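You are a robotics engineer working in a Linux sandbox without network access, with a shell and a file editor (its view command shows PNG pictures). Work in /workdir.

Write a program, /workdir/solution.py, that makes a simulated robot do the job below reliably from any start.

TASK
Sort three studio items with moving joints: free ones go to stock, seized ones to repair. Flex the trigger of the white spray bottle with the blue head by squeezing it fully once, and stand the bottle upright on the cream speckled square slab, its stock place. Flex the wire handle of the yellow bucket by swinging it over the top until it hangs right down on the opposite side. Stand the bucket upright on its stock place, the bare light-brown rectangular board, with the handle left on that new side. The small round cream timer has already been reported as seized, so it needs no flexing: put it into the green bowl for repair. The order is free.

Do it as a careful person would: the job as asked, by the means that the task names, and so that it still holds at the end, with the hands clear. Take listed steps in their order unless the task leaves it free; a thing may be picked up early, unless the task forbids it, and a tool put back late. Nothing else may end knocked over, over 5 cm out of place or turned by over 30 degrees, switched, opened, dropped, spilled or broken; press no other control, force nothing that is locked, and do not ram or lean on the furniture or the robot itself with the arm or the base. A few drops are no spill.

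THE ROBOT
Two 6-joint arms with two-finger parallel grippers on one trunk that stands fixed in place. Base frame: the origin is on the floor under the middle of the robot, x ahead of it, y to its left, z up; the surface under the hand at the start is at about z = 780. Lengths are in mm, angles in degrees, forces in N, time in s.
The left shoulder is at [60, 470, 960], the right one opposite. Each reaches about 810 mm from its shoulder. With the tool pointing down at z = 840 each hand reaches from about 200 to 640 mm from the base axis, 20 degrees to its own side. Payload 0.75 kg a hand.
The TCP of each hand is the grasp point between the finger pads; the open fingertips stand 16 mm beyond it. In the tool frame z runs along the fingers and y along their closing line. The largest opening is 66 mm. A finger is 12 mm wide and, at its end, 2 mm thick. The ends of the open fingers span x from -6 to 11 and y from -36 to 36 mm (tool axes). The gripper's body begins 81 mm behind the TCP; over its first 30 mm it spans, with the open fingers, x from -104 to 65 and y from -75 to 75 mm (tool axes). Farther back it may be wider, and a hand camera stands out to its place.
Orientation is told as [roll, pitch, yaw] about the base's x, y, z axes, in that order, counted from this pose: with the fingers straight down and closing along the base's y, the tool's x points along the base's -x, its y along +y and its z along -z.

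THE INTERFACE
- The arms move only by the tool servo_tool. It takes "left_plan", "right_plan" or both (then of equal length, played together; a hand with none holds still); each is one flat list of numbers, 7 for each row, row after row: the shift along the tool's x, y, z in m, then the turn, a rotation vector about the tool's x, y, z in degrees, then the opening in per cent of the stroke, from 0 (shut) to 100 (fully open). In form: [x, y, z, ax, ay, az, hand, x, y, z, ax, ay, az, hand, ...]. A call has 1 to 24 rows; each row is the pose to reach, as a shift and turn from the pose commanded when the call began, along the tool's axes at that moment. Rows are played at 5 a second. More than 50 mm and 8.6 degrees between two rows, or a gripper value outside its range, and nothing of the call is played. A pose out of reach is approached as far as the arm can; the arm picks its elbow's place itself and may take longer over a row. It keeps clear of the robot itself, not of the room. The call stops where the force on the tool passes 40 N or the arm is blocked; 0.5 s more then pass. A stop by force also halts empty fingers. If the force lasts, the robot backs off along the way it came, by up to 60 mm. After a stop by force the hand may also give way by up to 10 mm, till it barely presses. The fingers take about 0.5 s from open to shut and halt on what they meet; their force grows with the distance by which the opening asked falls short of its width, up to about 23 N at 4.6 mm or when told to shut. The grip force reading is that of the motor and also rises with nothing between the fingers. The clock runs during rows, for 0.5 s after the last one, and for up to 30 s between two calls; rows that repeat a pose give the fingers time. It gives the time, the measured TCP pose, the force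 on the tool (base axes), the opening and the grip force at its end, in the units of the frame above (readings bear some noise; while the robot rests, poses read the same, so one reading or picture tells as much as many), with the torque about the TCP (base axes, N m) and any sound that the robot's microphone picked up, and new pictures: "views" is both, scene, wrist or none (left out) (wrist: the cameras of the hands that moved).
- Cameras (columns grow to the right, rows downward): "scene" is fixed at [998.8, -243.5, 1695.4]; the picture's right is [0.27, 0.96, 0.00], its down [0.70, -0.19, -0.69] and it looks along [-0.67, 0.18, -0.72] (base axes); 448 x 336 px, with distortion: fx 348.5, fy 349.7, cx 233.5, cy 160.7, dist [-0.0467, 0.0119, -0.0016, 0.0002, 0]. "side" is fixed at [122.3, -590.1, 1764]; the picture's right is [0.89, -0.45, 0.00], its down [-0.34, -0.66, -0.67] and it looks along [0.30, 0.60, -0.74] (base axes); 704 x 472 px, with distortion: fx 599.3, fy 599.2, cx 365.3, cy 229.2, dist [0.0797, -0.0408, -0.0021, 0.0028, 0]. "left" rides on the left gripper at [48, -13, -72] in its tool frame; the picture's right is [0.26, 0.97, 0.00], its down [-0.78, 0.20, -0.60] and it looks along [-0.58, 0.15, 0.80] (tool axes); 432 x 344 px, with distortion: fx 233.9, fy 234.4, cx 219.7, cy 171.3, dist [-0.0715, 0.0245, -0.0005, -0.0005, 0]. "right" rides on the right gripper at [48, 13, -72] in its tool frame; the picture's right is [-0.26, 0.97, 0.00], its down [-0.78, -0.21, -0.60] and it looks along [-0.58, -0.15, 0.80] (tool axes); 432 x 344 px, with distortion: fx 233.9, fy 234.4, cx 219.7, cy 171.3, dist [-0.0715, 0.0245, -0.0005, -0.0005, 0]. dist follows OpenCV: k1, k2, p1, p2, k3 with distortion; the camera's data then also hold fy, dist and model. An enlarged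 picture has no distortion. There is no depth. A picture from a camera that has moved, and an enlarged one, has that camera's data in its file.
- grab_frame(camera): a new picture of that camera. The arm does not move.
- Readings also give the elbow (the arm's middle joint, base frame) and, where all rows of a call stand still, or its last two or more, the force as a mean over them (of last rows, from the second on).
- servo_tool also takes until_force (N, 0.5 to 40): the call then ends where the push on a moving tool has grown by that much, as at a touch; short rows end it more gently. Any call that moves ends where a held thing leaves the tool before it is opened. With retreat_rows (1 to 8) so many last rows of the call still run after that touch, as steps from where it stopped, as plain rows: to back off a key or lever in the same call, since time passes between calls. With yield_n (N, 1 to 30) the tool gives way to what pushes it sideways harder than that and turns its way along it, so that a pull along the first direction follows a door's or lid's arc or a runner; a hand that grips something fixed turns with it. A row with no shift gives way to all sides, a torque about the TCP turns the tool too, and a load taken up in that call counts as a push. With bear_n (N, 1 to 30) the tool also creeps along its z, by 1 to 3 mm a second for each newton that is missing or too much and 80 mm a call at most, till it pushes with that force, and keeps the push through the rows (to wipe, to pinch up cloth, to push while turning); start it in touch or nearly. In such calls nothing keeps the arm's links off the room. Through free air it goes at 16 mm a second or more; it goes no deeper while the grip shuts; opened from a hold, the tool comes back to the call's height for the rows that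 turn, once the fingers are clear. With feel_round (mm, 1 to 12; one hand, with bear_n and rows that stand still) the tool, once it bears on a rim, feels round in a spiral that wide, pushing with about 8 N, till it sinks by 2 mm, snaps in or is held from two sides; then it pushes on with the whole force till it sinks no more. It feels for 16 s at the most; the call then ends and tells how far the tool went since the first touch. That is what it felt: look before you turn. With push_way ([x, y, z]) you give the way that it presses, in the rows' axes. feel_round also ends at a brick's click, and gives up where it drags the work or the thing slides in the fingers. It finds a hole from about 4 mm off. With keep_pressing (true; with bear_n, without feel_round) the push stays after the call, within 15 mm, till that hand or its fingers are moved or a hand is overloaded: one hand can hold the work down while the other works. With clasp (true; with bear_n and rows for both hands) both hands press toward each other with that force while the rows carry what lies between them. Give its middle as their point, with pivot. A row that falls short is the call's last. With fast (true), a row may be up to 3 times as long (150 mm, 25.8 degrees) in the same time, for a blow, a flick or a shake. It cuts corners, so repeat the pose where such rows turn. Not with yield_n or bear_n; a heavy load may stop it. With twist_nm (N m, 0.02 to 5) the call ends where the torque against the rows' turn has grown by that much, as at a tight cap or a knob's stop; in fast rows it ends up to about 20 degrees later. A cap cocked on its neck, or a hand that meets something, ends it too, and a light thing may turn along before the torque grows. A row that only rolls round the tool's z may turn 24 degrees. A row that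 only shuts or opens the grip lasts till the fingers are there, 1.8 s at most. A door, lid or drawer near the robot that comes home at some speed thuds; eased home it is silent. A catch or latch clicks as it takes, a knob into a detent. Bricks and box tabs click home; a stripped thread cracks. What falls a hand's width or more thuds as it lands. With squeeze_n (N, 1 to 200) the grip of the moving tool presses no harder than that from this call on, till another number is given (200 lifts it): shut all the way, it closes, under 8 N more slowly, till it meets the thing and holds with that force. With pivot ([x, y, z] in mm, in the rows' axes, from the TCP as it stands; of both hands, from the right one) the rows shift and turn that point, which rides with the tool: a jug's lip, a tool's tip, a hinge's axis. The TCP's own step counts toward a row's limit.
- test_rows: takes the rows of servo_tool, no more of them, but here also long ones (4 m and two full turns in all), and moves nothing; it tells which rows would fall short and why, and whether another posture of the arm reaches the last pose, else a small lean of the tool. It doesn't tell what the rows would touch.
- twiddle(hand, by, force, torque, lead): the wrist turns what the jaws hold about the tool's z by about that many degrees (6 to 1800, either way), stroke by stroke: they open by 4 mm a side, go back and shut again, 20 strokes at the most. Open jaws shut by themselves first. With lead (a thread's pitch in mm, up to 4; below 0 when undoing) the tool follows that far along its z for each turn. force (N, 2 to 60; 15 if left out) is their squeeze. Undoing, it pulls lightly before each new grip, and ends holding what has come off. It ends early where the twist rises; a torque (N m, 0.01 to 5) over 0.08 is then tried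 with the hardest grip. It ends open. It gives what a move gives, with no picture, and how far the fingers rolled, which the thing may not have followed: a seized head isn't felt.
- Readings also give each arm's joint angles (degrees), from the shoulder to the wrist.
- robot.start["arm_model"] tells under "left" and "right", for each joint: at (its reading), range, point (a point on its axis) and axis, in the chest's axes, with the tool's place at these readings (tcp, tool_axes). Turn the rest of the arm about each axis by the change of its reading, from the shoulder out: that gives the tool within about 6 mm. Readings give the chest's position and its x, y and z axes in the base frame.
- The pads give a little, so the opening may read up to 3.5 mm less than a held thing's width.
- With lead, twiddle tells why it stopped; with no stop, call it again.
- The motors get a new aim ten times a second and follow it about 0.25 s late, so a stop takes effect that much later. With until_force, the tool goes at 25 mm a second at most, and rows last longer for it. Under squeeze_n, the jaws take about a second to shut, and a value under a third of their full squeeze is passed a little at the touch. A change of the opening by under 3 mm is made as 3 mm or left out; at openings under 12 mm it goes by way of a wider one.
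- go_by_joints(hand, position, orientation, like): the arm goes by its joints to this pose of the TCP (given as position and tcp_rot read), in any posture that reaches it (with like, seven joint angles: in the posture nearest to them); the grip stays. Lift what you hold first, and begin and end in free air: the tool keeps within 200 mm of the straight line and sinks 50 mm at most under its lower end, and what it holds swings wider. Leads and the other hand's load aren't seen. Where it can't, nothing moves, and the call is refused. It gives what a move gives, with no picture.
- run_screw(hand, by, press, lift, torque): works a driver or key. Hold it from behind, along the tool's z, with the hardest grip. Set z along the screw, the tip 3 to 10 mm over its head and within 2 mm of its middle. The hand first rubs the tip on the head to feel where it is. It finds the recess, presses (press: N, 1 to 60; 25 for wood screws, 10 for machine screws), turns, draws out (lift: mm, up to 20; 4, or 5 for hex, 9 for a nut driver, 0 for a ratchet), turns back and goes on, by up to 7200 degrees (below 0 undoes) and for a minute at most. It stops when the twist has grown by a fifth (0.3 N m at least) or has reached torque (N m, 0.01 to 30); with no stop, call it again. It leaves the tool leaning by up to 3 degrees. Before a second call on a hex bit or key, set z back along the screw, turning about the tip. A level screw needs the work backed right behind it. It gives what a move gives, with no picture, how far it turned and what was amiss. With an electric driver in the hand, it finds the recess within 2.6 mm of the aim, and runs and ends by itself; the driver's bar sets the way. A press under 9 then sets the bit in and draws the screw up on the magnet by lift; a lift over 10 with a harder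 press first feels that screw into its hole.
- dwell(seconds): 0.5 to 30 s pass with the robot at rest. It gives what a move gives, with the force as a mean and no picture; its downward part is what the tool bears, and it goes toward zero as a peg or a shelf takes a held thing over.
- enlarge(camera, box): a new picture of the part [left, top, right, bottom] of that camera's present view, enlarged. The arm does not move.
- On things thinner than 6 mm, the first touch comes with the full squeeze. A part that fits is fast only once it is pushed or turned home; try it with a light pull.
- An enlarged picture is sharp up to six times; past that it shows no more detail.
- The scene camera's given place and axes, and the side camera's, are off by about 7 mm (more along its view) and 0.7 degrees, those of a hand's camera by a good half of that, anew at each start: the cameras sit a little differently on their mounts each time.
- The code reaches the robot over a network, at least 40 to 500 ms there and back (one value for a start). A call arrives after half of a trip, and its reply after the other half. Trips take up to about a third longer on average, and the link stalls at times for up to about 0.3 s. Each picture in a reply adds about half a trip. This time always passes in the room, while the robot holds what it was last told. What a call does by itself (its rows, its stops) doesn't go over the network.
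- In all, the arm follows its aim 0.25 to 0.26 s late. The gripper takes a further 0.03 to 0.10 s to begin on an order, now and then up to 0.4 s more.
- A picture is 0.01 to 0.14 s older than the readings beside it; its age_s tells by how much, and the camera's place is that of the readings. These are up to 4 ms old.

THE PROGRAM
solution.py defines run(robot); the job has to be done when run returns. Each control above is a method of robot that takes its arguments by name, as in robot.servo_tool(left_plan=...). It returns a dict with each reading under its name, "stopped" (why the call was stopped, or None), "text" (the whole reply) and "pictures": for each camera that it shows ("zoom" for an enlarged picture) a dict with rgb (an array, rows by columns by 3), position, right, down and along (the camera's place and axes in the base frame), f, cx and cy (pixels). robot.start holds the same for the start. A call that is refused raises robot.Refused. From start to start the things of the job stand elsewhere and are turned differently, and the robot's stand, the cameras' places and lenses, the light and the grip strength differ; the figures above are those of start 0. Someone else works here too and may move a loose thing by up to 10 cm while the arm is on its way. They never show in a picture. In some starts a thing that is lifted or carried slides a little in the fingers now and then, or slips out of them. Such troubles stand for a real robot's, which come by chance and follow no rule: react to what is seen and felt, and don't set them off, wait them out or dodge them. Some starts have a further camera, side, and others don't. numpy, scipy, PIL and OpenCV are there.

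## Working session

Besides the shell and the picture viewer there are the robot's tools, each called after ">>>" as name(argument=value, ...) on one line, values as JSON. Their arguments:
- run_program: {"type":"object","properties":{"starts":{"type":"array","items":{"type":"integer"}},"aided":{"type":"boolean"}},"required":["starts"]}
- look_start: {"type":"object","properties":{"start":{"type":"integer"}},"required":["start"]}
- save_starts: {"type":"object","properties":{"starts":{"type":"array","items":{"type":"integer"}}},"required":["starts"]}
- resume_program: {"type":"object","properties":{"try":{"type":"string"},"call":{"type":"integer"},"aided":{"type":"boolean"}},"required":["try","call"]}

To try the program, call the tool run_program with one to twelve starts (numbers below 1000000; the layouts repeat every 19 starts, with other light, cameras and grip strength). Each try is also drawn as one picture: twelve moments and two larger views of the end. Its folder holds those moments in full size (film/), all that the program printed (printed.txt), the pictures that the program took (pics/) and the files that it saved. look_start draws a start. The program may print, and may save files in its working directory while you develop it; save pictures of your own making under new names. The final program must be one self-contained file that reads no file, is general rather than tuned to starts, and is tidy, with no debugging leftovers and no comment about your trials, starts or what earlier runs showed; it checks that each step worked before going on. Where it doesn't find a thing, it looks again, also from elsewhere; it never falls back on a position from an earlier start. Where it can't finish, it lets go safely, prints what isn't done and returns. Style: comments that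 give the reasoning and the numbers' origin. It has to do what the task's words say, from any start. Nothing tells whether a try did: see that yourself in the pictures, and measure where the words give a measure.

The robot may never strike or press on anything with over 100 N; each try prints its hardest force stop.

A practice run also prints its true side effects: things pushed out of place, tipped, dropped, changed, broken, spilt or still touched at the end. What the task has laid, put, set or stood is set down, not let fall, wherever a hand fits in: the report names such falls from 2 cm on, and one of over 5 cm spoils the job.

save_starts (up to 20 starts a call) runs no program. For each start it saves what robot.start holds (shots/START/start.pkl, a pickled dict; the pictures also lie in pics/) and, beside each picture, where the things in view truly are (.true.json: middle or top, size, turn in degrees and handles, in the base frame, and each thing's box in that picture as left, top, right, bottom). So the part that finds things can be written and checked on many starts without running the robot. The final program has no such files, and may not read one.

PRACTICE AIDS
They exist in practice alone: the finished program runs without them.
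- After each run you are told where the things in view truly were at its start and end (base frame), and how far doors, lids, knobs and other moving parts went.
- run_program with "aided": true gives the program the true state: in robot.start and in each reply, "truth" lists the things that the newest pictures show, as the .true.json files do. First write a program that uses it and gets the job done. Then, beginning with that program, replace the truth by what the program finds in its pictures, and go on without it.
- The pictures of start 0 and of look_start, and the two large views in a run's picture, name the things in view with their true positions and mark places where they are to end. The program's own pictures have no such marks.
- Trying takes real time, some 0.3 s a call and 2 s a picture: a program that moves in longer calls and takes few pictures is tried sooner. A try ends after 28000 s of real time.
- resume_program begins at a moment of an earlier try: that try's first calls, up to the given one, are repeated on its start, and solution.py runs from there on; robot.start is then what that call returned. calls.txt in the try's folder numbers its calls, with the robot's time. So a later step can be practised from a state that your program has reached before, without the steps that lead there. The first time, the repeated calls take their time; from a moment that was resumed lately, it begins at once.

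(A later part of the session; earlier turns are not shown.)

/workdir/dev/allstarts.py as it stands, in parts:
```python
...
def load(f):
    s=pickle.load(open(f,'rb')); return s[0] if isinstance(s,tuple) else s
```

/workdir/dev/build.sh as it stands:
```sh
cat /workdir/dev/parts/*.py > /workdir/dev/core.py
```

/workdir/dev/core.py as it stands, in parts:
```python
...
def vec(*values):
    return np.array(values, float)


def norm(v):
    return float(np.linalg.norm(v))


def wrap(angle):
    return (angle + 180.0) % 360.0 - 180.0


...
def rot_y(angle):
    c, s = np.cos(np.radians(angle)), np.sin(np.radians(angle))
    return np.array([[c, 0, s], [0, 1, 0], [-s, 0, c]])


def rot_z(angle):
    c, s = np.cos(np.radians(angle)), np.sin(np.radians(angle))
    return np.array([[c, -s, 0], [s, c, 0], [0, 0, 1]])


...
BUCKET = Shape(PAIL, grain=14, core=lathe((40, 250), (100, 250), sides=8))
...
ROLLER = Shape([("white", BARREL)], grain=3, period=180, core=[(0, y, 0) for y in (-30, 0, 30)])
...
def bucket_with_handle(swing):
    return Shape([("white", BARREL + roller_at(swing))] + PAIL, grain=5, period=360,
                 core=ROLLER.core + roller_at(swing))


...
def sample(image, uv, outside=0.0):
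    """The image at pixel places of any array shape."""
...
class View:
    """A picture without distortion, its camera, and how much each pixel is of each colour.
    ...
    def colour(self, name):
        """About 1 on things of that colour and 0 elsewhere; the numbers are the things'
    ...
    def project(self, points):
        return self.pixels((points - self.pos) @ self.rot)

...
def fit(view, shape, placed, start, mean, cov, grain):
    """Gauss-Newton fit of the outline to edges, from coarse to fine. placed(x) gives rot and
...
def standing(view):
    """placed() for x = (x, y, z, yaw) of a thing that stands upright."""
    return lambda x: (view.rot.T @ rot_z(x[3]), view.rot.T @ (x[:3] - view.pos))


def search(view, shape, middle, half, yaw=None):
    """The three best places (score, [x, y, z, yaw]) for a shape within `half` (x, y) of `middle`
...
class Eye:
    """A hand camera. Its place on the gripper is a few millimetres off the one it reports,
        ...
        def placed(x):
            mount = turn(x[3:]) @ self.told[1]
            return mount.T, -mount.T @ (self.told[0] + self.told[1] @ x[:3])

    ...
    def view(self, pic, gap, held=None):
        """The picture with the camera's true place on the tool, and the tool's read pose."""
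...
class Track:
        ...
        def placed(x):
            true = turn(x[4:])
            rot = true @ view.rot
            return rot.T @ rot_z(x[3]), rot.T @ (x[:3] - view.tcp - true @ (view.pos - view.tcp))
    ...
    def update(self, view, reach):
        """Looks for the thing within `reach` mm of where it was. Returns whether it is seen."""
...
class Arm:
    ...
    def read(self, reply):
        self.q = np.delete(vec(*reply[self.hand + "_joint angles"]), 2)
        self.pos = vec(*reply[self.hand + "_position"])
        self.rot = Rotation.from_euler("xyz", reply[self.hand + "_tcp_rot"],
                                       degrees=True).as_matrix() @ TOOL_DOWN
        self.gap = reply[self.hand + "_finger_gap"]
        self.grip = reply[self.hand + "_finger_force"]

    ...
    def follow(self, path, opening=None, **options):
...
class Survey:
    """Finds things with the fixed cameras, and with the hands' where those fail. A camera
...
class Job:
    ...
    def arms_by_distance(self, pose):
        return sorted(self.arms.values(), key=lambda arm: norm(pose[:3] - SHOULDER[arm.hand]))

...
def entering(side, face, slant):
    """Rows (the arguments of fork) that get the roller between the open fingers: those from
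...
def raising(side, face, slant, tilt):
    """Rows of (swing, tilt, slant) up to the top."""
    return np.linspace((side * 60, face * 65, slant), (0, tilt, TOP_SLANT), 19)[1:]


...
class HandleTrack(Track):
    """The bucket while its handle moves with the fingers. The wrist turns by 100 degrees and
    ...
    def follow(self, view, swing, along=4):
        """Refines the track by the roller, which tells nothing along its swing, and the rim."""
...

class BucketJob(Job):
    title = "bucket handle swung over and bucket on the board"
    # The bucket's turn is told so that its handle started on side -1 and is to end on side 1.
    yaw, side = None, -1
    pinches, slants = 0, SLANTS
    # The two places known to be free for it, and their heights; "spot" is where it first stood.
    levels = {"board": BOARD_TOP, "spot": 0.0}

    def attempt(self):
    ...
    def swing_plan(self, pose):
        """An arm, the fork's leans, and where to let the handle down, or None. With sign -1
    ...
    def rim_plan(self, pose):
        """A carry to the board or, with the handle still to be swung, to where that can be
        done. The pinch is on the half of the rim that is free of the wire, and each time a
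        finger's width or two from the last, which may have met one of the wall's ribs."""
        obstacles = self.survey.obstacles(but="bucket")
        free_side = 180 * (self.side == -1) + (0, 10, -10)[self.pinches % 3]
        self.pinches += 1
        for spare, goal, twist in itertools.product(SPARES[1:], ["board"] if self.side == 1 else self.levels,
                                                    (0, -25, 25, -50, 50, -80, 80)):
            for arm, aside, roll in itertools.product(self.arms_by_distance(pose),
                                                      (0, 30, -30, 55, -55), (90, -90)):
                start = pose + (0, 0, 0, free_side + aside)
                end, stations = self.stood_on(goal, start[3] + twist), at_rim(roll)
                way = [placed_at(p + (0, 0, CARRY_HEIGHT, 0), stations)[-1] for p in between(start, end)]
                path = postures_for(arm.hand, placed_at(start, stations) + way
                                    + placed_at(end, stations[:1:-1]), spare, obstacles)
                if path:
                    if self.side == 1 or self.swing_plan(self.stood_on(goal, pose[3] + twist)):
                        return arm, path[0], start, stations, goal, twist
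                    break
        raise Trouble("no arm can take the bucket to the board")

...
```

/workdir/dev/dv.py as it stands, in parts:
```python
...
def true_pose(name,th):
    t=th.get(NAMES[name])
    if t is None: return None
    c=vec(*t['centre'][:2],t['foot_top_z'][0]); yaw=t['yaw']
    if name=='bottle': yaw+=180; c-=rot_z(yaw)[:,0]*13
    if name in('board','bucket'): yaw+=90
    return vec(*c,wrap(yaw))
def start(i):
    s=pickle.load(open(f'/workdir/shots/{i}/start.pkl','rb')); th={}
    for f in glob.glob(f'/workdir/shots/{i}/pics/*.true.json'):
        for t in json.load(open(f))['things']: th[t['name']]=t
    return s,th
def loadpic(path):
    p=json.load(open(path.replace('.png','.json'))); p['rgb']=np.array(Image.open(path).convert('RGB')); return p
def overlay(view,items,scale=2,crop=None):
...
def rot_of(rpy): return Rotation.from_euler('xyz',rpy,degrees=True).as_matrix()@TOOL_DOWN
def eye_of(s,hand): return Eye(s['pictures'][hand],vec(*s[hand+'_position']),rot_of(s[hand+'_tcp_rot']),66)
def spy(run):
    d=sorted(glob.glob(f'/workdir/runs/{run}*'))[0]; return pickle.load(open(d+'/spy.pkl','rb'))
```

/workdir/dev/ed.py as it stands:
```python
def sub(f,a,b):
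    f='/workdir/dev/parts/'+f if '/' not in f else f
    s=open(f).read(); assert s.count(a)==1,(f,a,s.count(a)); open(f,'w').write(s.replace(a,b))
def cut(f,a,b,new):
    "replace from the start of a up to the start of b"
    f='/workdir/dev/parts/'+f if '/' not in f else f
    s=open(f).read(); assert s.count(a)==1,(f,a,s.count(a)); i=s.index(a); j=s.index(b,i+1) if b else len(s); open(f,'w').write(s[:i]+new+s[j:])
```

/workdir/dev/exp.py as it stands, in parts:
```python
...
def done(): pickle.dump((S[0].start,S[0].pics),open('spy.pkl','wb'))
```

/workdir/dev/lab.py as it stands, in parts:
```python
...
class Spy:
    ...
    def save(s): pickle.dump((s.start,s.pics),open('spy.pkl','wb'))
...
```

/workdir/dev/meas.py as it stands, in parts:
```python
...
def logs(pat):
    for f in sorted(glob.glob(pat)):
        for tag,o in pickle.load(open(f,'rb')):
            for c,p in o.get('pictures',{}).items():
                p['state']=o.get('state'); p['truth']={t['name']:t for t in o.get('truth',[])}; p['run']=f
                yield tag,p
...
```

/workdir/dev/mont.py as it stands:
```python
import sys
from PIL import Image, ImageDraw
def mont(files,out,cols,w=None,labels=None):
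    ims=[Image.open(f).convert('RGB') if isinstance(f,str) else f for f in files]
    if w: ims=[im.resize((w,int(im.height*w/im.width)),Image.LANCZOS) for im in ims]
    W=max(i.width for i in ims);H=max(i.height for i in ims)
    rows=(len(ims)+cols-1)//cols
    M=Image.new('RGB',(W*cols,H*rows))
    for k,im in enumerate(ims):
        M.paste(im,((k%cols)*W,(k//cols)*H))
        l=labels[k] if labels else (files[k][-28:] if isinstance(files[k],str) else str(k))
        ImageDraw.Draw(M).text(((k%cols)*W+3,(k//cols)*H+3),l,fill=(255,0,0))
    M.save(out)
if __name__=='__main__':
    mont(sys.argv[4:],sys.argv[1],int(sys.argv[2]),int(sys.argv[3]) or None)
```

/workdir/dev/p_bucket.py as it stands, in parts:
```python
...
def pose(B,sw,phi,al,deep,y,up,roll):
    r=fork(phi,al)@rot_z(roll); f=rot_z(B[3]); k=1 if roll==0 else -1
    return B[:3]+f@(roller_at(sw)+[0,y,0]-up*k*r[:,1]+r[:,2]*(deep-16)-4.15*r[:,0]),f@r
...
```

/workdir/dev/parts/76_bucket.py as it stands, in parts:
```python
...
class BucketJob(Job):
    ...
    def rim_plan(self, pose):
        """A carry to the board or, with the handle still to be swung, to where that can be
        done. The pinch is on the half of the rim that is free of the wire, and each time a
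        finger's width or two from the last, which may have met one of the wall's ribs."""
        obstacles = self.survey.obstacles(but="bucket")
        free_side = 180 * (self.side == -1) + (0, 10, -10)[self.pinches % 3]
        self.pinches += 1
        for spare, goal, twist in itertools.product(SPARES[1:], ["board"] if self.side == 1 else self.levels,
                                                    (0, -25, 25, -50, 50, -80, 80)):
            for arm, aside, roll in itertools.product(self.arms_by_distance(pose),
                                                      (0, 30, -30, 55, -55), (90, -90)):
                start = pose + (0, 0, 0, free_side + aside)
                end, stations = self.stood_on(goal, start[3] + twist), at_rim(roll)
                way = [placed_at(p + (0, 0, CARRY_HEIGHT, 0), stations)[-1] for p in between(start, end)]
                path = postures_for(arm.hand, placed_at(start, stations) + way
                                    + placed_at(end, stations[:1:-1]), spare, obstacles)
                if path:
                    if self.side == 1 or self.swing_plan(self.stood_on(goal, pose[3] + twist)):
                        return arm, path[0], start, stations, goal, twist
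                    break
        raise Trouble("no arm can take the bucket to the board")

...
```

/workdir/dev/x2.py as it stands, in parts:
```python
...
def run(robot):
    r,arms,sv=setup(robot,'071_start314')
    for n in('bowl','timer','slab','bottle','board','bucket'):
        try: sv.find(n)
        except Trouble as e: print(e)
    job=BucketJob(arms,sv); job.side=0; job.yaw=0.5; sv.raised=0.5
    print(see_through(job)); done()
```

>>> resume_program(try="073_start2004", call=336, aided=true)

```text
start 2004: the program ran to its end; ended at 382 s after 3 calls; force stops 0; side effects: reclaim bucket is still touched; picture: runs/074_start2004/film.png
truly, at the start (base frame, mm): kitchen timer middle [273.0, 227.0, 797.0], turned 109.0 degrees; scrap bowl middle [302.0, 491.0, 806.0], turned 40.0 degrees; reclaim bucket handle middle [297.0, -240.0, 1018.0], turned to 93.0 degrees (shut 93.0, open -93.0); trigger of the water sprayer middle [520.0, 92.0, 939.0], turned to -0.0 degrees (shut 0.0, open 22.0); water sprayer middle [520.0, 63.0, 882.0], turned -90.0 degrees; kiln shelf middle [494.0, 289.0, 785.0], turned 87.0 degrees; reclaim bucket middle [430.0, -240.0, 912.0], turned -90.0 degrees; spare board middle [350.0, 20.0, 783.0], turned -90.0 degrees; dial middle [273.0, 227.0, 828.0], turned to 0.0 degrees (shut 0.0, open 355.0); pat of clay middle [553.0, -496.0, 800.0], turned -2.0 degrees; pat of clay middle [553.0, -400.0, 800.0], turned -90.0 degrees
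truly, at the end (base frame, mm): kitchen timer middle [303.0, 492.0, 804.0], turned 164.0 degrees; scrap bowl middle [302.0, 491.0, 806.0], turned 40.0 degrees; reclaim bucket handle middle [462.0, -5.0, 1025.0], turned to -93.0 degrees (shut 93.0, open -93.0); trigger of the water sprayer middle [473.0, 317.0, 949.0], turned to -0.0 degrees (shut 0.0, open 22.0); water sprayer middle [471.0, 287.0, 892.0], turned -94.0 degrees; kiln shelf middle [494.0, 289.0, 785.0], turned 87.0 degrees; reclaim bucket middle [334.0, 27.0, 919.0], turned -104.0 degrees; spare board middle [350.0, 20.0, 783.0], turned -90.0 degrees; pat of clay middle [553.0, -496.0, 800.0], turned -2.0 degrees; pat of clay middle [553.0, -400.0, 800.0], turned -90.0 degrees
truly, parts that move: reclaim bucket handle turns from 93 (shut) to -93 (open) degrees: 93 at the start, -93 to 93 on the way, -93 at the end; trigger of the water sprayer turns from 0 (shut) to 22 (open) degrees: -0 at the start, -0 to 22 on the way, -0 at the end; dial turns from 0 (shut) to 355 (open) degrees: 0 at the start, 0 to 0 on the way, 0 at the end; left table drawer slides from 0 (shut) to 330 (open) mm: 0 at the start, 0 to 0 on the way, 0 at the end; right table drawer slides from 0 (shut) to 330 (open) mm: 0 at the start, 0 to 0 on the way, 0 at the end
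{'stopped': None, 'left_position': [205.6, 51.8, 1009.1], 'left_wrist_force': [-2.0, 5.4, 2.3], 'left_finger_gap': 13.5, 'left_finger_force': 31.3, 'left_joint angles': [73.3, 13.9, 0.0, 81.7, -5.7, 80.4, -30.6], 'right_position': [300.3, -471.1, 1151.1], 'right_wrist_force': [4.0, -0.1, 1.6], 'right_finger_gap': 30.4, 'right_finger_force': 0.1, 'right_joint angles': [-0.2, -18.8, 0.0, 91.9, 0.0, 108.8, 0.2], "left joints allow a turn about the tool's z of": [140.0, -200.0]}
reclaim bucket handle [462.0, -5.0, 1025.0] None None -93.0
reclaim bucket [334.0, 27.0, 919.0] -104.0 0 None
```

```bash
cd /workdir/dev; ls ../runs/074_start2004; python3 mont.py m.png 3 400 ../runs/074_start2004/left.png ../runs/073_start2004/pics/346_left.png ../runs/073_start2004/pics/348_left.png ../runs/073_start2004/pics/398_left.png ../runs/073_start2004/pics/401_left.png ../runs/072_start314/v051.jpg; grep -h "fingers \(left\|right\) (0,) {} .* gap \([0-9]\|1[0-4]\)\.[0-9] " ../runs/0[2-7]*/log.txt | sed 's/q \[.*\] gap/gap/' | cut -c1-100 | tail -30
```

```text
calls.txt
film
film.png
left.png
pics
printed.txt
right.png
scene.png
solution.py
559 422s fingers right (0,) {} p [ 438.4  -46.3 1162.7] gap 0.0 grip 25.2 F [-4.3 -5.3 -1.2]
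628 492s fingers right (0,) {} p [ 386.7  -20.3 1194.9] gap 0.0 grip 24.8 F [ 6.  12.6  5. ]
232 294s fingers right (0,) {} p [ 536.2 -335.5 1181.5] gap 0.0 grip 16.3 F [-11.6   1.8  -6.7]
22 337s fingers right (0,) {} p [ 366.8 -335.  1012.7] gap 4.2 grip 32.8 F [-2.  -3.1  1.4]
45 359s fingers right (0,) {} p [ 353.2 -276.4 1014.4] gap 4.2 grip 32.7 F [1.3 1.9 6.3]
314 423s fingers left (0,) {} p [209.1  45.5 996.3] gap 14.7 grip 23.0 F [  4.6 -13.8  -0.8]
287 307s fingers right (0,) {} p [ 355.8 -279.8 1028.1] gap 8.2 grip 25.0 F [1.2 2.6 5.1]
287 446s fingers right (0,) {} p [ 494.2 -401.4 1173.7] gap 0.0 grip 23.0 F [-0.9  1.   2.1]
355 542s fingers right (0,) {} p [ 508.1 -404.2 1172. ] gap 0.0 grip 22.8 F [-8.1  3.2 -5.2]
251 296s fingers right (0,) {} p [ 478.9 -338.5 1142.7] gap 11.6 grip 33.4 F [ 6.6 -2.2  1.3]
344 384s fingers right (0,) {} p [ 254.6 -132.4 1021.2] gap 5.3 grip 29.2 F [-2.9 -1.2  4.2]
57 311s fingers right (0,) {} p [ 292.5 -223.1 1015.3] gap 5.8 grip 20.1 F [-2.2 -0.3  4.1]
```

View /workdir/dev/m.png

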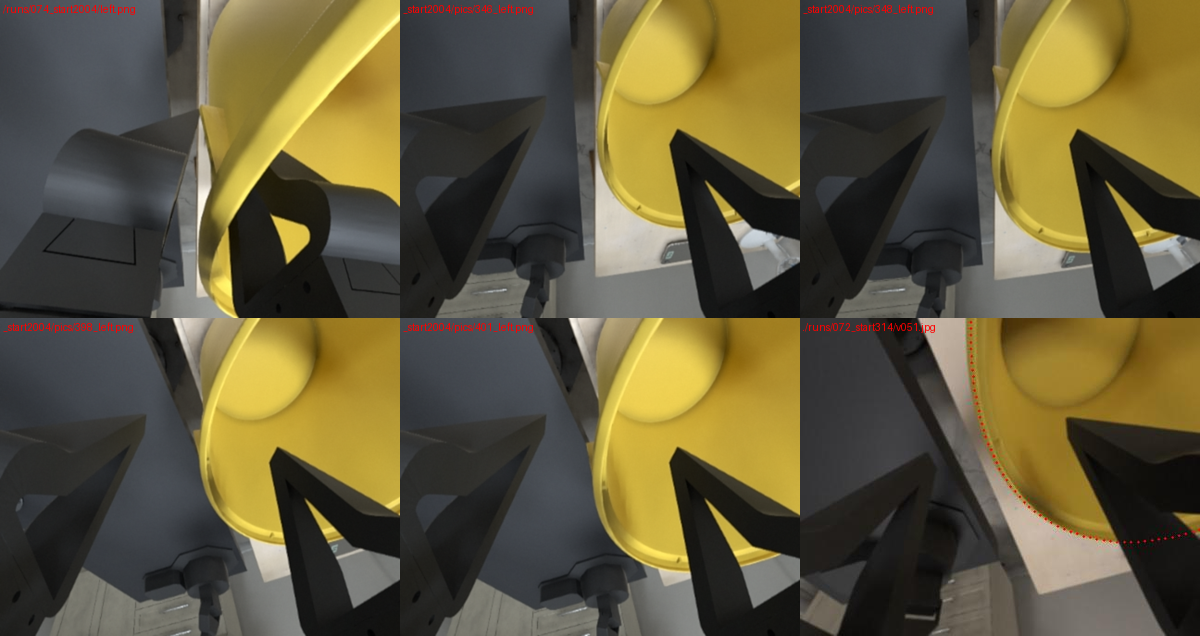

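```bash
cd /workdir/dev; cat > t_rib.py <<'E'
from dv import *
rows=[]
for run in('071_start314','071_start352','071_start355','071_start357','071_start358','071_start360'):
    first,pics=spy(run); n=0
    for k,name,kw,pp,th in pics:
        if 'zoom' in pp and k<40:
            v=View(pp['zoom'],np.zeros(3)); T=true_pose('bucket',th)
            if T is None: continue
            uv=v.project(T[:3]+(0,0,130))
            if abs(uv-v.size/2).max()>0.15*v.size.max() or abs(v.f[0]*280/norm(T[:3]-v.pos)/v.size[0]-0.6)>0.25: continue
            v=View(pp['zoom'],View(first['pictures']['scene']).tint)
            x,_,sup=fit(v,BUCKET,standing(v),search(v,BUCKET,T,(40,40))[0][1],T,np.diag([20,20,1,.1])**2,14)
            a=np.radians(np.arange(0,360,.3)+T[3]); z=np.arange(266,190,-.7)
            r=103.8+(z-4)*(133.1-103.8)/251+1
            P=np.stack([r[:,None]*np.cos(a),r[:,None]*np.sin(a),z[:,None]+0*a],-1)+x[:3]
            im=sample(v.rgb,v.project(P)); vis=(np.stack([np.cos(a),np.sin(a)],1)@(v.pos-x[:3])[:2])>0
            rows.append(im*vis[None,:,None])
im=np.concatenate(rows[:8]).clip(0,255).astype(np.uint8).copy()
for d in range(0,360,30): cv2.putText(im,str(d),(int(d/.3),12),0,.4,(255,0,0)); im[:,int(d/.3)][::6]=(255,0,0)
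Image.fromarray(im).save('m.png')
E
python3 t_rib.py
```

```text
(no output)
```

View /workdir/dev/m.png

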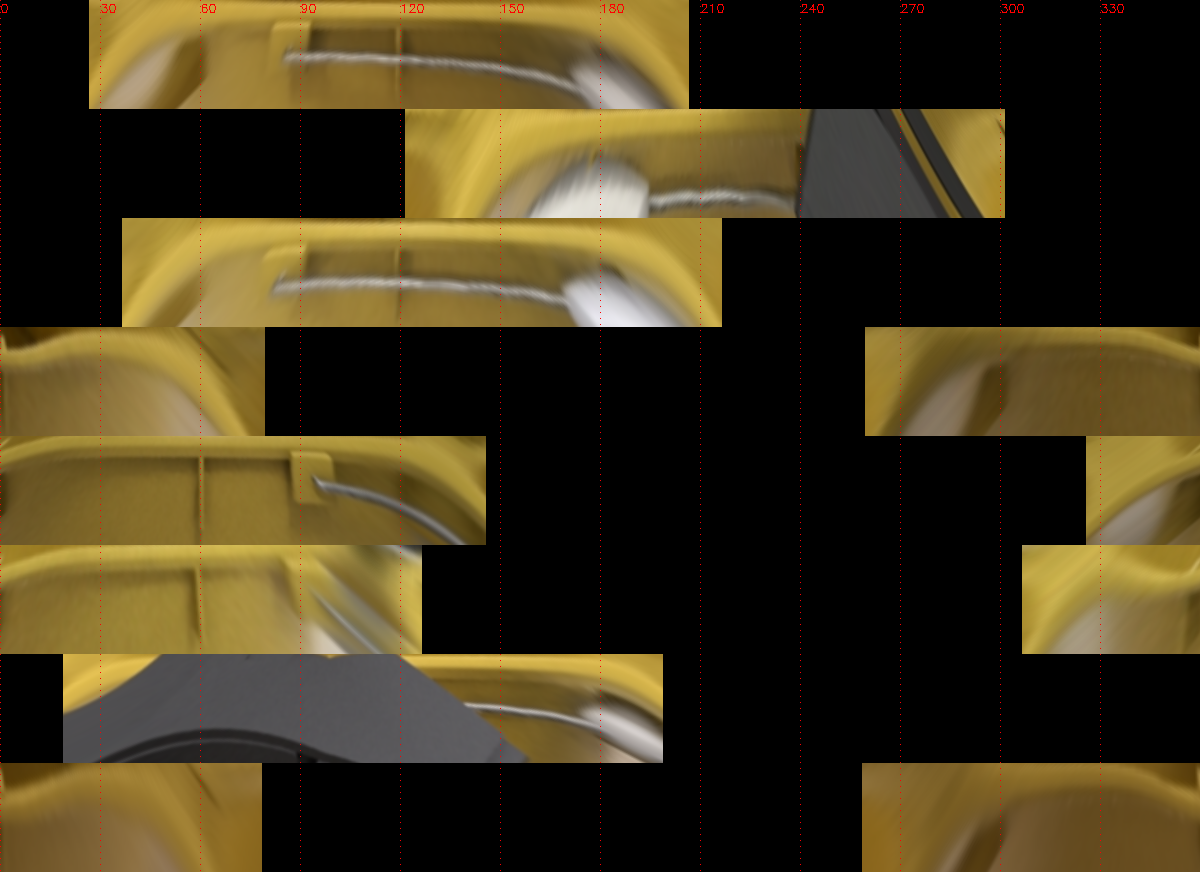

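>>> resume_program(try="073_start2004", call=387, aided=true)

```text
start 2004: the program ran to its end; ended at 425 s after 3 calls; force stops 0; side effects: reclaim bucket is still touched; picture: runs/075_start2004/film.png
truly, at the start (base frame, mm): kitchen timer middle [273.0, 227.0, 797.0], turned 109.0 degrees; scrap bowl middle [302.0, 491.0, 806.0], turned 40.0 degrees; reclaim bucket handle middle [297.0, -240.0, 1018.0], turned to 93.0 degrees (shut 93.0, open -93.0); trigger of the water sprayer middle [520.0, 92.0, 939.0], turned to -0.0 degrees (shut 0.0, open 22.0); water sprayer middle [520.0, 63.0, 882.0], turned -90.0 degrees; kiln shelf middle [494.0, 289.0, 785.0], turned 87.0 degrees; reclaim bucket middle [430.0, -240.0, 912.0], turned -90.0 degrees; spare board middle [350.0, 20.0, 783.0], turned -90.0 degrees; dial middle [273.0, 227.0, 828.0], turned to 0.0 degrees (shut 0.0, open 355.0); pat of clay middle [553.0, -496.0, 800.0], turned -2.0 degrees; pat of clay middle [553.0, -400.0, 800.0], turned -90.0 degrees
truly, at the end (base frame, mm): kitchen timer middle [303.0, 492.0, 804.0], turned 164.0 degrees; scrap bowl middle [302.0, 491.0, 806.0], turned 40.0 degrees; reclaim bucket handle middle [467.0, -9.0, 1028.0], turned to -93.0 degrees (shut 93.0, open -93.0); trigger of the water sprayer middle [473.0, 317.0, 949.0], turned to -0.0 degrees (shut 0.0, open 22.0); water sprayer middle [471.0, 287.0, 892.0], turned -94.0 degrees; kiln shelf middle [494.0, 289.0, 785.0], turned 87.0 degrees; reclaim bucket middle [339.0, 23.0, 921.0], turned -104.0 degrees; spare board middle [350.0, 20.0, 783.0], turned -90.0 degrees; pat of clay middle [553.0, -496.0, 800.0], turned -2.0 degrees; pat of clay middle [553.0, -400.0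, 800.0], turned -90.0 degrees; dial middle [303.0, 492.0, 835.0], turned to 0.0 degrees (shut 0.0, open 355.0)
truly, parts that move: reclaim bucket handle turns from 93 (shut) to -93 (open) degrees: 93 at the start, -93 to 93 on the way, -93 at the end; trigger of the water sprayer turns from 0 (shut) to 22 (open) degrees: -0 at the start, -0 to -0 on the way, -0 at the end; dial turns from 0 (shut) to 355 (open) degrees: 0 at the start, 0 to 0 on the way, 0 at the end
{'stopped': None, 'left_position': [223.2, 85.6, 998.2], 'left_wrist_force': [0.4, -3.8, 8.6], 'left_finger_gap': 12.5, 'left_finger_force': 31.3, 'left_joint angles': [68.9, 7.5, 0.0, 92.8, -4.1, 72.8, -54.8], 'right_position': [299.1, -470.9, 1152.4], 'right_wrist_force': [1.6, -0.4, 1.0], 'right_finger_gap': 30.4, 'right_finger_force': 0.1, 'right_joint angles': [-0.2, -19.1, 0.0, 91.9, 0.0, 108.8, 0.2], "left joints allow a turn about the tool's z of": [120.0, -230.0]}
reclaim bucket handle [467.0, -9.0, 1028.0] None None -93.0
reclaim bucket [339.0, 23.0, 921.0] -104.0 1 None
```

```bash
cd /workdir/dev; python3 mont.py m.png 2 432 ../runs/075_start2004/left.png ../runs/075_start2004/scene.png
```

```text
(no output)
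```

View /workdir/dev/m.png

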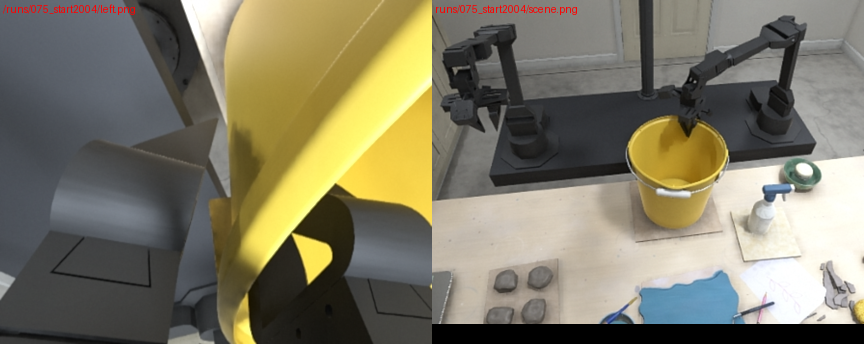

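```bash
cd /workdir/dev; cat > t_rimcov.py <<'E'
from dv import *
import core,sys
class A:
    def __init__(s,h): s.hand=h
lay=[(480,-240),(480,-390),(430,-240),(480,-290),(530,-340),(430,-190)]
src=open('parts/76_bucket.py').read()
for asides in[(0,30,-30,55,-55),(30,-30),(30,-30,42,-42,18,-18)]:
    ns=dict(vars(core)); exec(src.replace('(0, 30, -30, 55, -55)',str(asides)),ns)
    for side in(1,-1):
        rng=np.random.default_rng(1); fail=[];n=0; from collections import Counter; use=Counter()
        for k in range(60 if side==1 else 90):
            b=vec(*lay[k%6],780); board=b+(-80,260,0)
            if side==1: p=b+rng.uniform(0,1)*vec(-80,260,0)+np.r_[rng.uniform(-25,25,2),0]; yaw=rng.uniform(-50,20)
            else: a=rng.uniform(0,6.3); p=b+rng.uniform(40,100)*vec(np.cos(a),np.sin(a),0); yaw=rng.uniform(-15,15)
            sv=Survey.__new__(Survey); sv.raised=None
            sv.seen={'bucket':{'a':np.r_[p,yaw]},'spot':{'a':np.r_[p,yaw]},'board':{'a':np.r_[board,0]},'bottle':{'a':np.r_[b+(40,510,0),0]}}
            j=ns['BucketJob']({h:A(h) for h in('left','right')},sv); j.side=side; j.yaw=yaw; pose=np.r_[p,yaw]
            if side==-1 and j.swing_plan(pose): continue
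            n+=1
            try: r=j.rim_plan(pose); use[round(wrap(r[2][3]-yaw-180*(side==-1)))]+=1
            except Trouble: fail.append(pose[[0,1,3]].round().astype(int).tolist())
        print(asides,side,n,dict(use),fail[:6],flush=True)
E
time python3 t_rimcov.py
```

```text
(0, 30, -30, 55, -55) 1 60 {0: 23, 30: 20, -55: 1, 55: 13, -30: 3} []
(0, 30, -30, 55, -55) -1 0 {} []
(30, -30) 1 60 {30: 49, -30: 10} [[392, -58, -38]]
(30, -30) -1 0 {} []
(30, -30, 42, -42, 18, -18) 1 60 {30: 40, -42: 1, -30: 8, 42: 10, -18: 1} []
(30, -30, 42, -42, 18, -18) -1 0 {} []
real	0m19.708s
user	0m19.537s
sys	0m0.095s
```

```bash
cd /workdir/dev; cat > e1.py <<'E'
from ed import *
sub('76_bucket.py','''        done. The pinch is on the half of the rim that is free of the wire, and each time a
        finger's width or two from the last, which may have met one of the wall's ribs."""
''','''        done. The pinch is on the half of the rim that is free of the wire, midway between two of
        the wall's ribs (one every 60 degrees). The turn is known only roughly, so each try shifts."""
''')
sub('76_bucket.py','''            for arm, aside, roll in itertools.product(self.arms_by_distance(pose),
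                                                      (0, 30, -30, 55, -55), (90, -90)):
''','''            for arm, aside, roll in itertools.product(self.arms_by_distance(pose), (30, -30), (90, -90)):
''')
E
PYTHONPATH=. python3 e1.py; sh build.sh; P=../runs/073_start2001/pics; python3 mont.py m.png 4 300 $P/{211,213,216,218,220,222,225,227,229,231,233,250}_right.png
```

```text
(no output)
```

View /workdir/dev/m.png

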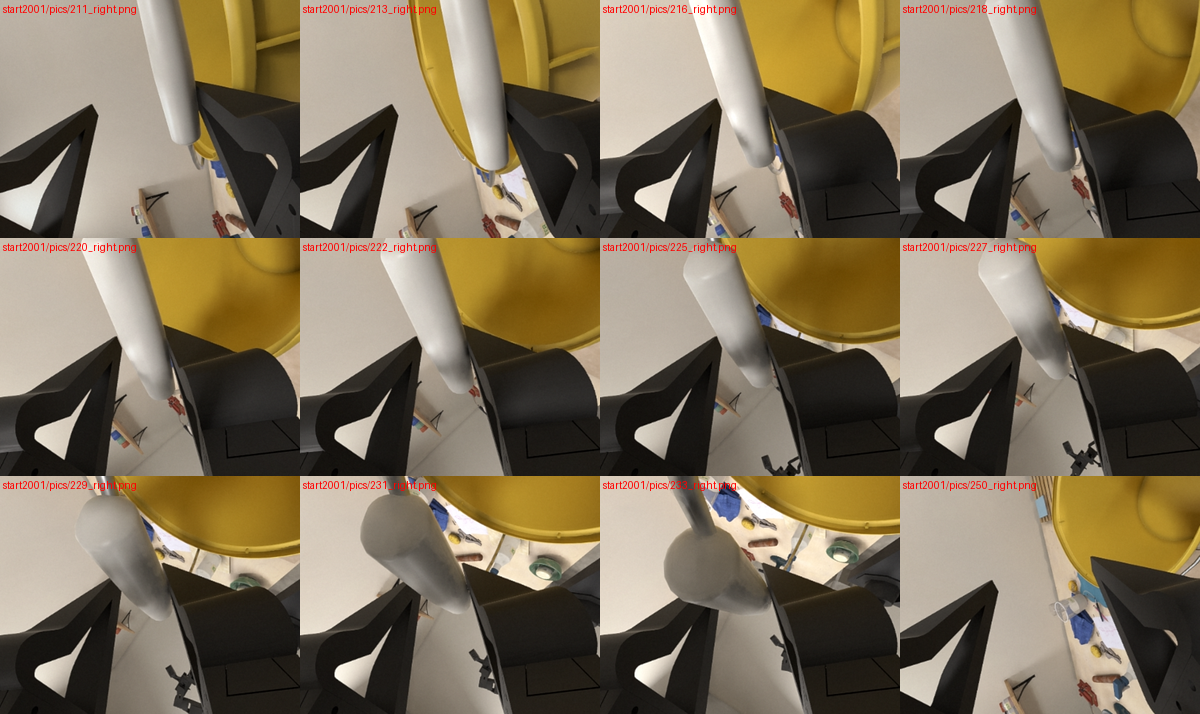

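```bash
cd /workdir/dev; ls ../runs/073_start2001/pics | grep "right.png" | head -12 | tr '\n' ' '; cat > t_rep.py <<'E'
from dv import *
import core,sys
P='/workdir/runs/073_start2001/pics/'
eye=Eye(loadpic(P+'000_right.png'),vec(300.1,-470.4,1158.5),rot_of([-.1,.3,.1]),66)
j=json.load(open(P+'000_right.json')); print([k for k in j])
files=sorted(glob.glob(P+'*_right.png'))[1:]
files=[f for f in files if int(f.split('/')[-1][:3])<=233]
print([f.split('/')[-1][:3] for f in files])
E
python3 t_rep.py; grep -n "start_readings\|readings" -r ../runs/073_start2001/pics/000_right.json | head -2; cat ../runs/073_start2001/pics/233_right.json | head -c 900
```

```text
000_right.png 191_right.png 193_right.png 196_right.png 198_right.png 200_right.png 204_right.png 206_right.png 208_right.png 211_right.png 213_right.png 216_right.png ['position', 'right', 'down', 'along', 'f', 'cx', 'cy', 'fy', 'dist', 'model', 'age_s']
['191', '193', '196', '198', '200', '204', '206', '208', '211', '213', '216', '218', '220', '222', '225', '227', '229', '231', '233']
{"position": [407.6, -302.3, 1175.7], "right": [-0.8757, 0.1497, -0.4591], "down": [-0.4305, 0.1885, 0.8827], "along": [0.2187, 0.9706, -0.1006], "f": 233.9, "cx": 219.7, "cy": 171.3, "fy": 234.4, "dist": [-0.0715, 0.0245, -0.0005, -0.0005, 0], "model": "radial", "age_s": 0.046}
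```

>>> save_starts(starts=[2001])

```text
shots/2001: start.pkl, pics/000_scene.true.json, pics/000_right.true.json, pics/000_left.true.json, pics/000_side.true.json
```

```bash
cd /workdir/dev; cat > t_rep.py <<'E'
from dv import *
import core,sys
P='/workdir/runs/073_start2001/pics/'
s,th=start(2001); eye=eye_of(s,'right')
def V(n,gap): return eye.view(loadpic(P+'%03d_right.png'%n),gap)
_fit=core.fit; _sw=core.sweep; last={}
def fit2(view,shape,placed,start,mean,*a):
    r=_fit(view,shape,placed,start,mean,*a); last[shape]=(placed(r[0]),r[0],r[2],np.array(mean)); return r
def sw2(view,shape,*a):
    r=_sw(view,shape,*a)
    if shape is ROLLER: last['m']=max(last.get('m',0),r.max())
    return r
core.fit=fit2; core.sweep=sw2
t=HandleTrack(bucket_with_handle(-93),vec(430,-240,780,0))
for n,reach in((193,80),(196,18),(198,12),(200,12),(204,8)):
    print(n,t.update(V(n,66),reach),t.x,t.support)
looks,lift=entering(-1,-1,-15); rs=raising(-1,-1,-15,-35)
sw=[lift[4][0],lift[9][0],lift[10][0],lift[11][0]]+[r[0] for r in rs[1::2]]
ims=[]
for n,w in zip((206,208,211,213,216,218,220,222,225,227,229,231,233),sw):
    v=V(n,66 if n<215 else 30); t.follow(v,w); R,B=last[ROLLER],last[BUCKET]; d=(rot_z(t.yaw)@rot_y(w)).T@(R[1]-R[3])[:3]
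    print(n,'%.0f: roller %.2f+%.2f d %s sw %.1f rim %.2f d %s -> %s'%(w,last.pop('m',0),R[2],d[1:],R[1][7],B[2],(B[1]-B[3])[:3],t.x),t.misses)
    if n>=225:
        overlay(v,[(ROLLER,R[0]),(BUCKET,B[0])],1).save('/tmp/r%d.png'%n); ims.append('/tmp/r%d.png'%n)
    if n==233:
        Image.fromarray(np.uint8(255*v.colour('white'))).save('/tmp/w.png'); ims.append('/tmp/w.png')
        print('tint',v.tint.round(2).tolist(),[(v.logs[y,x]-v.tint).round(2).tolist() for x,y in((145,130),(200,160),(60,60))])
os_=__import__('os'); os_.system('python3 mont.py m.png 3 400 '+' '.join(ims))
E
python3 t_rep.py
```

```text
193 True [ 431.7 -229.6  788.4    0.4   -1.2    3.5   -0.6] 0.806839011942043
196 True [ 427.5 -219.2  787.1    1.9   -1.1    2.8   -1.1] 0.6274808860210559
198 True [ 427.8 -218.5  786.8    2.1   -0.9    2.8   -1.1] 0.6192616220097255
200 True [ 428.  -218.9  787.1    2.2   -0.7    2.7   -1.1] 0.633555878386881
204 True [ 428.1 -219.   787.     2.3   -0.6    2.8   -1.2] 0.6331459102620154
206 -83: roller 0.66+0.79 d [-0.3 -0.4] sw -83.4 rim 0.12 d [0.  0.  0.7] -> [ 428.5 -219.2  786.9    2.3   -0.7    2.8   -1.2] 0
208 -72: roller 0.67+0.78 d [-1.5  0.3] sw -72.5 rim 0.19 d [ 0.  -0.1  0.5] -> [ 428.3 -220.7  787.     2.2   -0.7    2.8   -1.3] 0
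211 -68: roller 0.76+0.64 d [ 10.2 -15.6] sw -65.9 rim 0.10 d [0.5 0.2 2. ] -> [ 441.6 -209.3  780.6    5.2   -0.3    3.3    1.7] 0
213 -60: roller 0.34+0.25 d [4. 6.] sw -55.4 rim 0.57 d [-0.  -1.3  0.7] -> [ 441.6 -210.6  781.3    5.     0.1    4.5    1.9] 1
216 -53: roller 0.80+0.76 d [-1.8  0.4] sw -54.0 rim 0.04 d [ 0.3 -0.   0.5] -> [ 442.1 -212.3  782.4    4.8    0.6    4.4    2.1] 0
218 -47: roller 0.75+0.76 d [-0.5  1.5] sw -49.2 rim 0.04 d [0.6 0.  0.7] -> [ 441.1 -212.9  783.6    4.6    1.1    4.4    2.4] 0
220 -40: roller 0.73+0.64 d [-4.9  1.2] sw -41.9 rim 0.04 d [-0.4 -0.  -0.4] -> [ 441.2 -217.8  785.     4.     1.4    4.4    2.2] 0
222 -33: roller 0.70+0.67 d [-5.2  0.1] sw -35.0 rim 0.15 d [-4.  -0.1 -2.7] -> [ 441.5 -223.   785.1    3.2    1.8    4.5    2.1] 0
225 -27: roller 0.62+0.59 d [-1.4 -1.8] sw -28.1 rim 0.48 d [-6.5 -0.4 -3.7] -> [ 435.7 -224.8  779.8    3.     3.2    2.7    2.7] 0
227 -20: roller 0.61+0.58 d [-0.1 -2.2] sw -20.7 rim 0.54 d [-1.8 -0.1 -0.7] -> [ 434.2 -224.9  776.9    2.9    3.6    2.5    3.1] 0
229 -13: roller 0.55+0.52 d [ 3.4 -1.3] sw -15.6 rim 0.69 d [-2.7 -0.5 -0.8] -> [ 431.3 -222.   774.8    3.3    4.1    2.6    3.9] 0
231 -7: roller 0.48+0.48 d [ 3.1 -1.5] sw -7.8 rim 0.68 d [-1.6 -1.7 -2.8] -> [ 429.7 -223.7  772.     3.     4.6    2.6    3.7] 1
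233 0: roller 0.50+0.47 d [-3.  -0.3] sw -2.6 rim 0.66 d [-0.5  0.  -0.1] -> [ 429.7 -226.7  771.6    2.5    4.2    2.3    2.7] 0
tint [5.300000190734863, 0.10000000149011612, 0.1899999976158142] [[-0.6800000071525574, -0.019999999552965164, -0.009999999776482582], [-1.0299999713897705, -0.03999999910593033, -0.05000000074505806], [0.019999999552965164, -0.03999999910593033, -0.09000000357627869]]
```

View /workdir/dev/m.png

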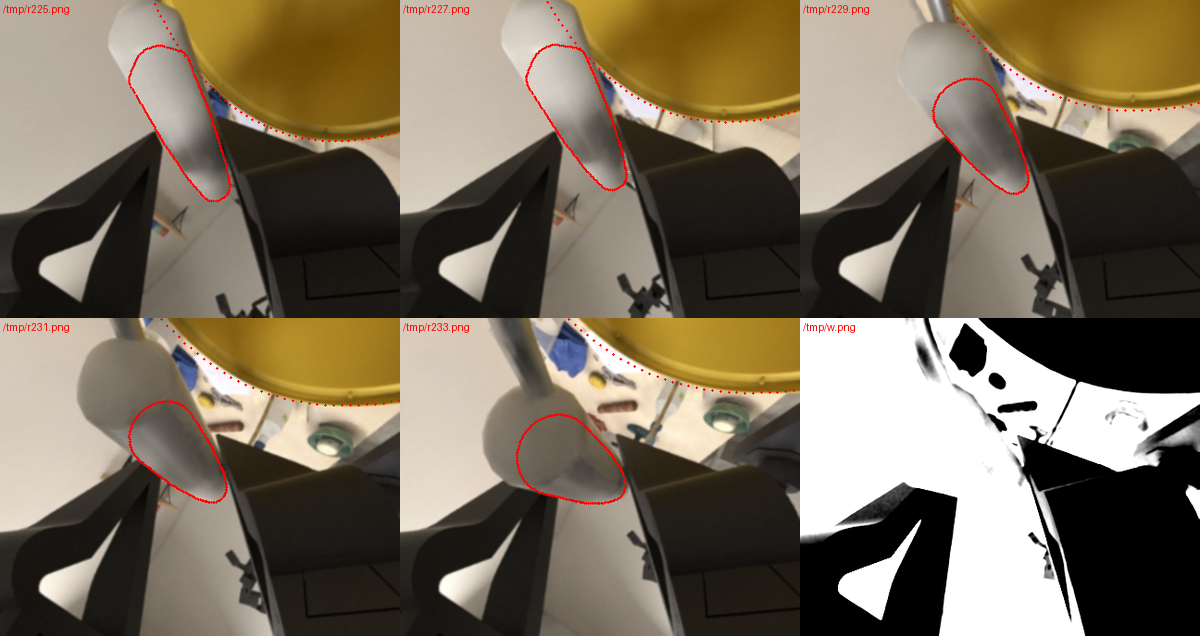

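```bash
cd /workdir/dev; sed -i 's/if n>=225:/if n<225:/; s/^    if n==233:/    if 0:/; s/m.png 3 400/m.png 4 300/' t_rep.py; python3 t_rep.py >/dev/null; grep -h "follow -68" ../runs/0{56,57,58,71}*/log.txt | cut -d' ' -f5-14 | cut -c1-60 | paste - - 
```

```text
follow -68: roller 0.76+0.83 d [ 14.1 -15.2] sw -66.1	follow -68: roller 0.70+0.81 d [-5.1 -1.1] sw -67.8 rim
follow -68: roller 0.75+0.81 d [ 5.6 -9.2] sw -68.2	follow -68: roller 0.76+0.78 d [ 10.8 -14.4] sw -67.1
follow -68: roller 0.76+0.84 d [-1.7 -1.7] sw -67.9 rim	follow -68: roller 0.75+0.72 d [ 11.6 -13.9] sw -65.9
follow -68: roller 0.78+0.71 d [  8.7 -14.8] sw	follow -68: roller 0.79+0.82 d [-0.6 -1.1] sw -67.7 rim
follow -68: roller 0.68+0.79 d [-5.6  1.5] sw -68.0	follow -68: roller 0.70+0.85 d [-7.1 -1.3] sw -67.7 rim
follow -68: roller 0.73+0.86 d [-1.4 -0.7] sw -67.8 rim	follow -68: roller 0.77+0.80 d [ 10.4 -14.2] sw -65.4
follow -68: roller 0.81+0.82 d [  7.8 -10.4] sw	follow -68: roller 0.76+0.89 d [-5.7 -0.5] sw -68.6 rim
follow -68: roller 0.76+0.87 d [-1.9 -0.4] sw -68.2 rim	follow -68: roller 0.76+0.84 d [-0.9 -1.6] sw -67.9 rim
follow -68: roller 0.75+0.85 d [-3.5 -1.8] sw -67.9 rim	follow -68: roller 0.78+0.68 d [  6.3 -10.5] sw
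follow -68: roller 0.75+0.71 d [ 13.3 -13.1] sw -67.4	follow -68: roller 0.76+0.85 d [ 0.7 -1.6] sw -68.4
follow -68: roller 0.73+0.80 d [-4.2 -0.6] sw -67.7 rim	follow -68: roller 0.79+0.89 d [-4.3 -1.3] sw -68.2 rim
follow -68: roller 0.73+0.84 d [-1.6 -1.2] sw -68.3 rim	follow -68: roller 0.73+0.81 d [-2. -2.] sw -68.3 rim
follow -68: roller 0.76+0.73 d [ 13.6 -17.9] sw -65.1	follow -68: roller 0.79+0.70 d [ 11.4 -12.4] sw -68.2
follow -68: roller 0.74+0.77 d [ 14.1 -17.5] sw -65.4	follow -68: roller 0.75+0.83 d [-1.9 -1. ] sw -67.2
follow -68: roller 0.67+0.80 d [-7.4 -1.9] sw -67.9 rim	follow -68: roller 0.74+0.72 d [  9.3 -14.8] sw
follow -68: roller 0.78+0.81 d [-2.7 -1.8] sw -68.1 rim	follow -68: roller 0.73+0.81 d [-1.9 -1.4] sw -67.1 rim
follow -68: roller 0.64+0.79 d [-7.4 -1.8] sw -67.9 rim	follow -68: roller 0.74+0.65 d [ 10.6 -12.6] sw -67.5
follow -68: roller 0.74+0.85 d [-2.3 -0.1] sw -68.3 rim	follow -68: roller 0.71+0.74 d [ 7.7 -9.1] sw -67.6
follow -68: roller 0.71+0.73 d [ 11.3 -15.5] sw -66.2	
```

View /workdir/dev/m.png

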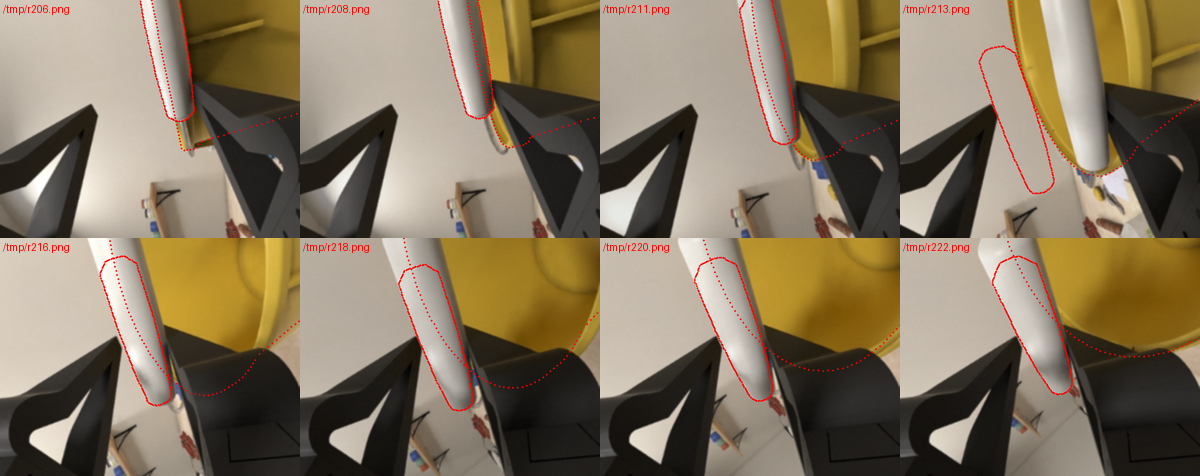

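```bash
cd /workdir/dev; cat > mk_seq.py <<'E'
"collects the handle-following sequences of logged runs"
from dv import *
import re
seqs=[]
for d in sorted(glob.glob('../runs/0[57][1678]_start*')):
    try: first,pics=pickle.load(open(d+'/spy.pkl','rb'))
    except Exception: continue
    L=open(d+'/log.txt').read().split('\n'); P={k:pp for k,name,kw,pp,th in pics}
    x=None; seq=[]; gap=66
    for l in L:
        m=re.match(r'(\d+) \d+s\s+track bucket\+h True \[(.*)\]',l)
        if m and not seq: x=np.array(m[2].split(),float); n0=int(m[1])
        if seq and 'fingers' in l and '(30.0,)' in l: gap=30
        if seq and ('fingers' in l and '(0,)' in l or 'PRINT' in l): break
        m=re.match(r'(\d+) \d+s\s+follow (-?\d+):',l)
        if m and x is not None: seq.append((int(m[1]),float(m[2]),gap))
    if len(seq)>10:
        hand=[h for h in P[seq[0][0]]][0]
        looks,lift=entering(-1,-1,-15); rs=raising(-1,-1,-15,-35)
        sw=np.array([lift[4][0],lift[9][0],lift[10][0],lift[11][0]]+[r[0] for r in rs[1::2]]+[0,0])*(-np.sign(seq[0][1]))
        seqs.append(dict(name=d.split('/')[-1],eye=eye_of(first,hand),x=x,p0=P[n0][hand],looks=[(P[n][hand],w,g) for (n,_,g),w in zip(seq,sw)]))
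s,th=start(2001); P='/workdir/runs/073_start2001/pics/'
sw=[lift[4][0],lift[9][0],lift[10][0],lift[11][0]]+[r[0] for r in rs[1::2]]
seqs.append(dict(name='2001',eye=eye_of(s,'right'),x=vec(428.1,-219,787,2.3,-.6,2.8,-1.2),p0=loadpic(P+'204_right.png'),looks=[(loadpic(P+'%03d_right.png'%n),w,66 if n<215 else 30) for n,w in zip((206,208,211,213,216,218,220,222,225,227,229,231,233),sw)]))
pickle.dump(seqs,open('seqs.pkl','wb')); print(len(seqs))
E
python3 mk_seq.py
cat > t_seq.py <<'E'
from dv import *
import core,sys
from multiprocessing import Pool
seqs=pickle.load(open('seqs.pkl','rb'))
def one(q):
    t=HandleTrack(BUCKET,q['x'][:4]); t.x=q['x'].copy(); t.cov=np.diag([1.5,1.5,1.5,1.2,.7,.7,.7])**2; t.last=q['eye'].view(q['p0'],66)
    out=[]; t0=time.time()
    for i,(p,w,g) in enumerate(q['looks']):
        v=q['eye'].view(p,g); x0=t.x.copy()
        t.follow(v,w+(7*np.sign(w) if i==3 and FIX else 0)); out.append((t.support,norm(t.x[:3]-x0[:3]),t.misses,*t.x[:3]))
    return np.array(out+[out[-1]]*(15-len(out))),(time.time()-t0)/len(out)
FIX=len(sys.argv)>1
with Pool(2) as pool: R=pool.map(one,seqs)
A=np.array([r[0] for r in R]); np.set_printoptions(precision=2,linewidth=200)
print('sup mean',A[:,:,0].mean(0)); print('sup min ',A[:,:,0].min(0)); print('jump mean',A[:,:,1].mean(0)); print('jump max',A[:,:,1].max(0)); print('misses',(A[:,:,2]>0).sum(0),'time',np.mean([r[1] for r in R]))
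print('worst',[(seqs[i]['name'][-4:],round(A[i,4:,0].mean(),2)) for i in np.argsort(A[:,4:,0].mean(1))[:6]])
E
OMP_NUM_THREADS=1 python3 t_seq.py
```

```text
37
sup mean [0.8  0.78 0.79 0.28 0.78 0.77 0.8  0.81 0.8  0.8  0.8  0.79 0.75 0.76 0.76]
sup min  [0.74 0.72 0.53 0.17 0.66 0.6  0.58 0.59 0.58 0.54 0.55 0.39 0.27 0.32 0.3 ]
jump mean [0.61 1.34 6.97 3.78 5.14 3.25 3.84 3.45 3.96 3.63 3.12 2.45 2.03 0.68 0.58]
jump max [ 1.32  2.34 18.18  9.32 14.12 11.73 10.26  7.46 12.4   8.5   9.97  7.33  7.98  2.38  2.38]
misses [ 0  0  0 37  0  0  0  0  0  0  0  1  2  2  2] time 0.07030243705067464
worst [('t335', np.float64(0.55)), ('2001', np.float64(0.68)), ('t336', np.float64(0.69)), ('t354', np.float64(0.71)), ('t359', np.float64(0.72)), ('t352', np.float64(0.74))]
```

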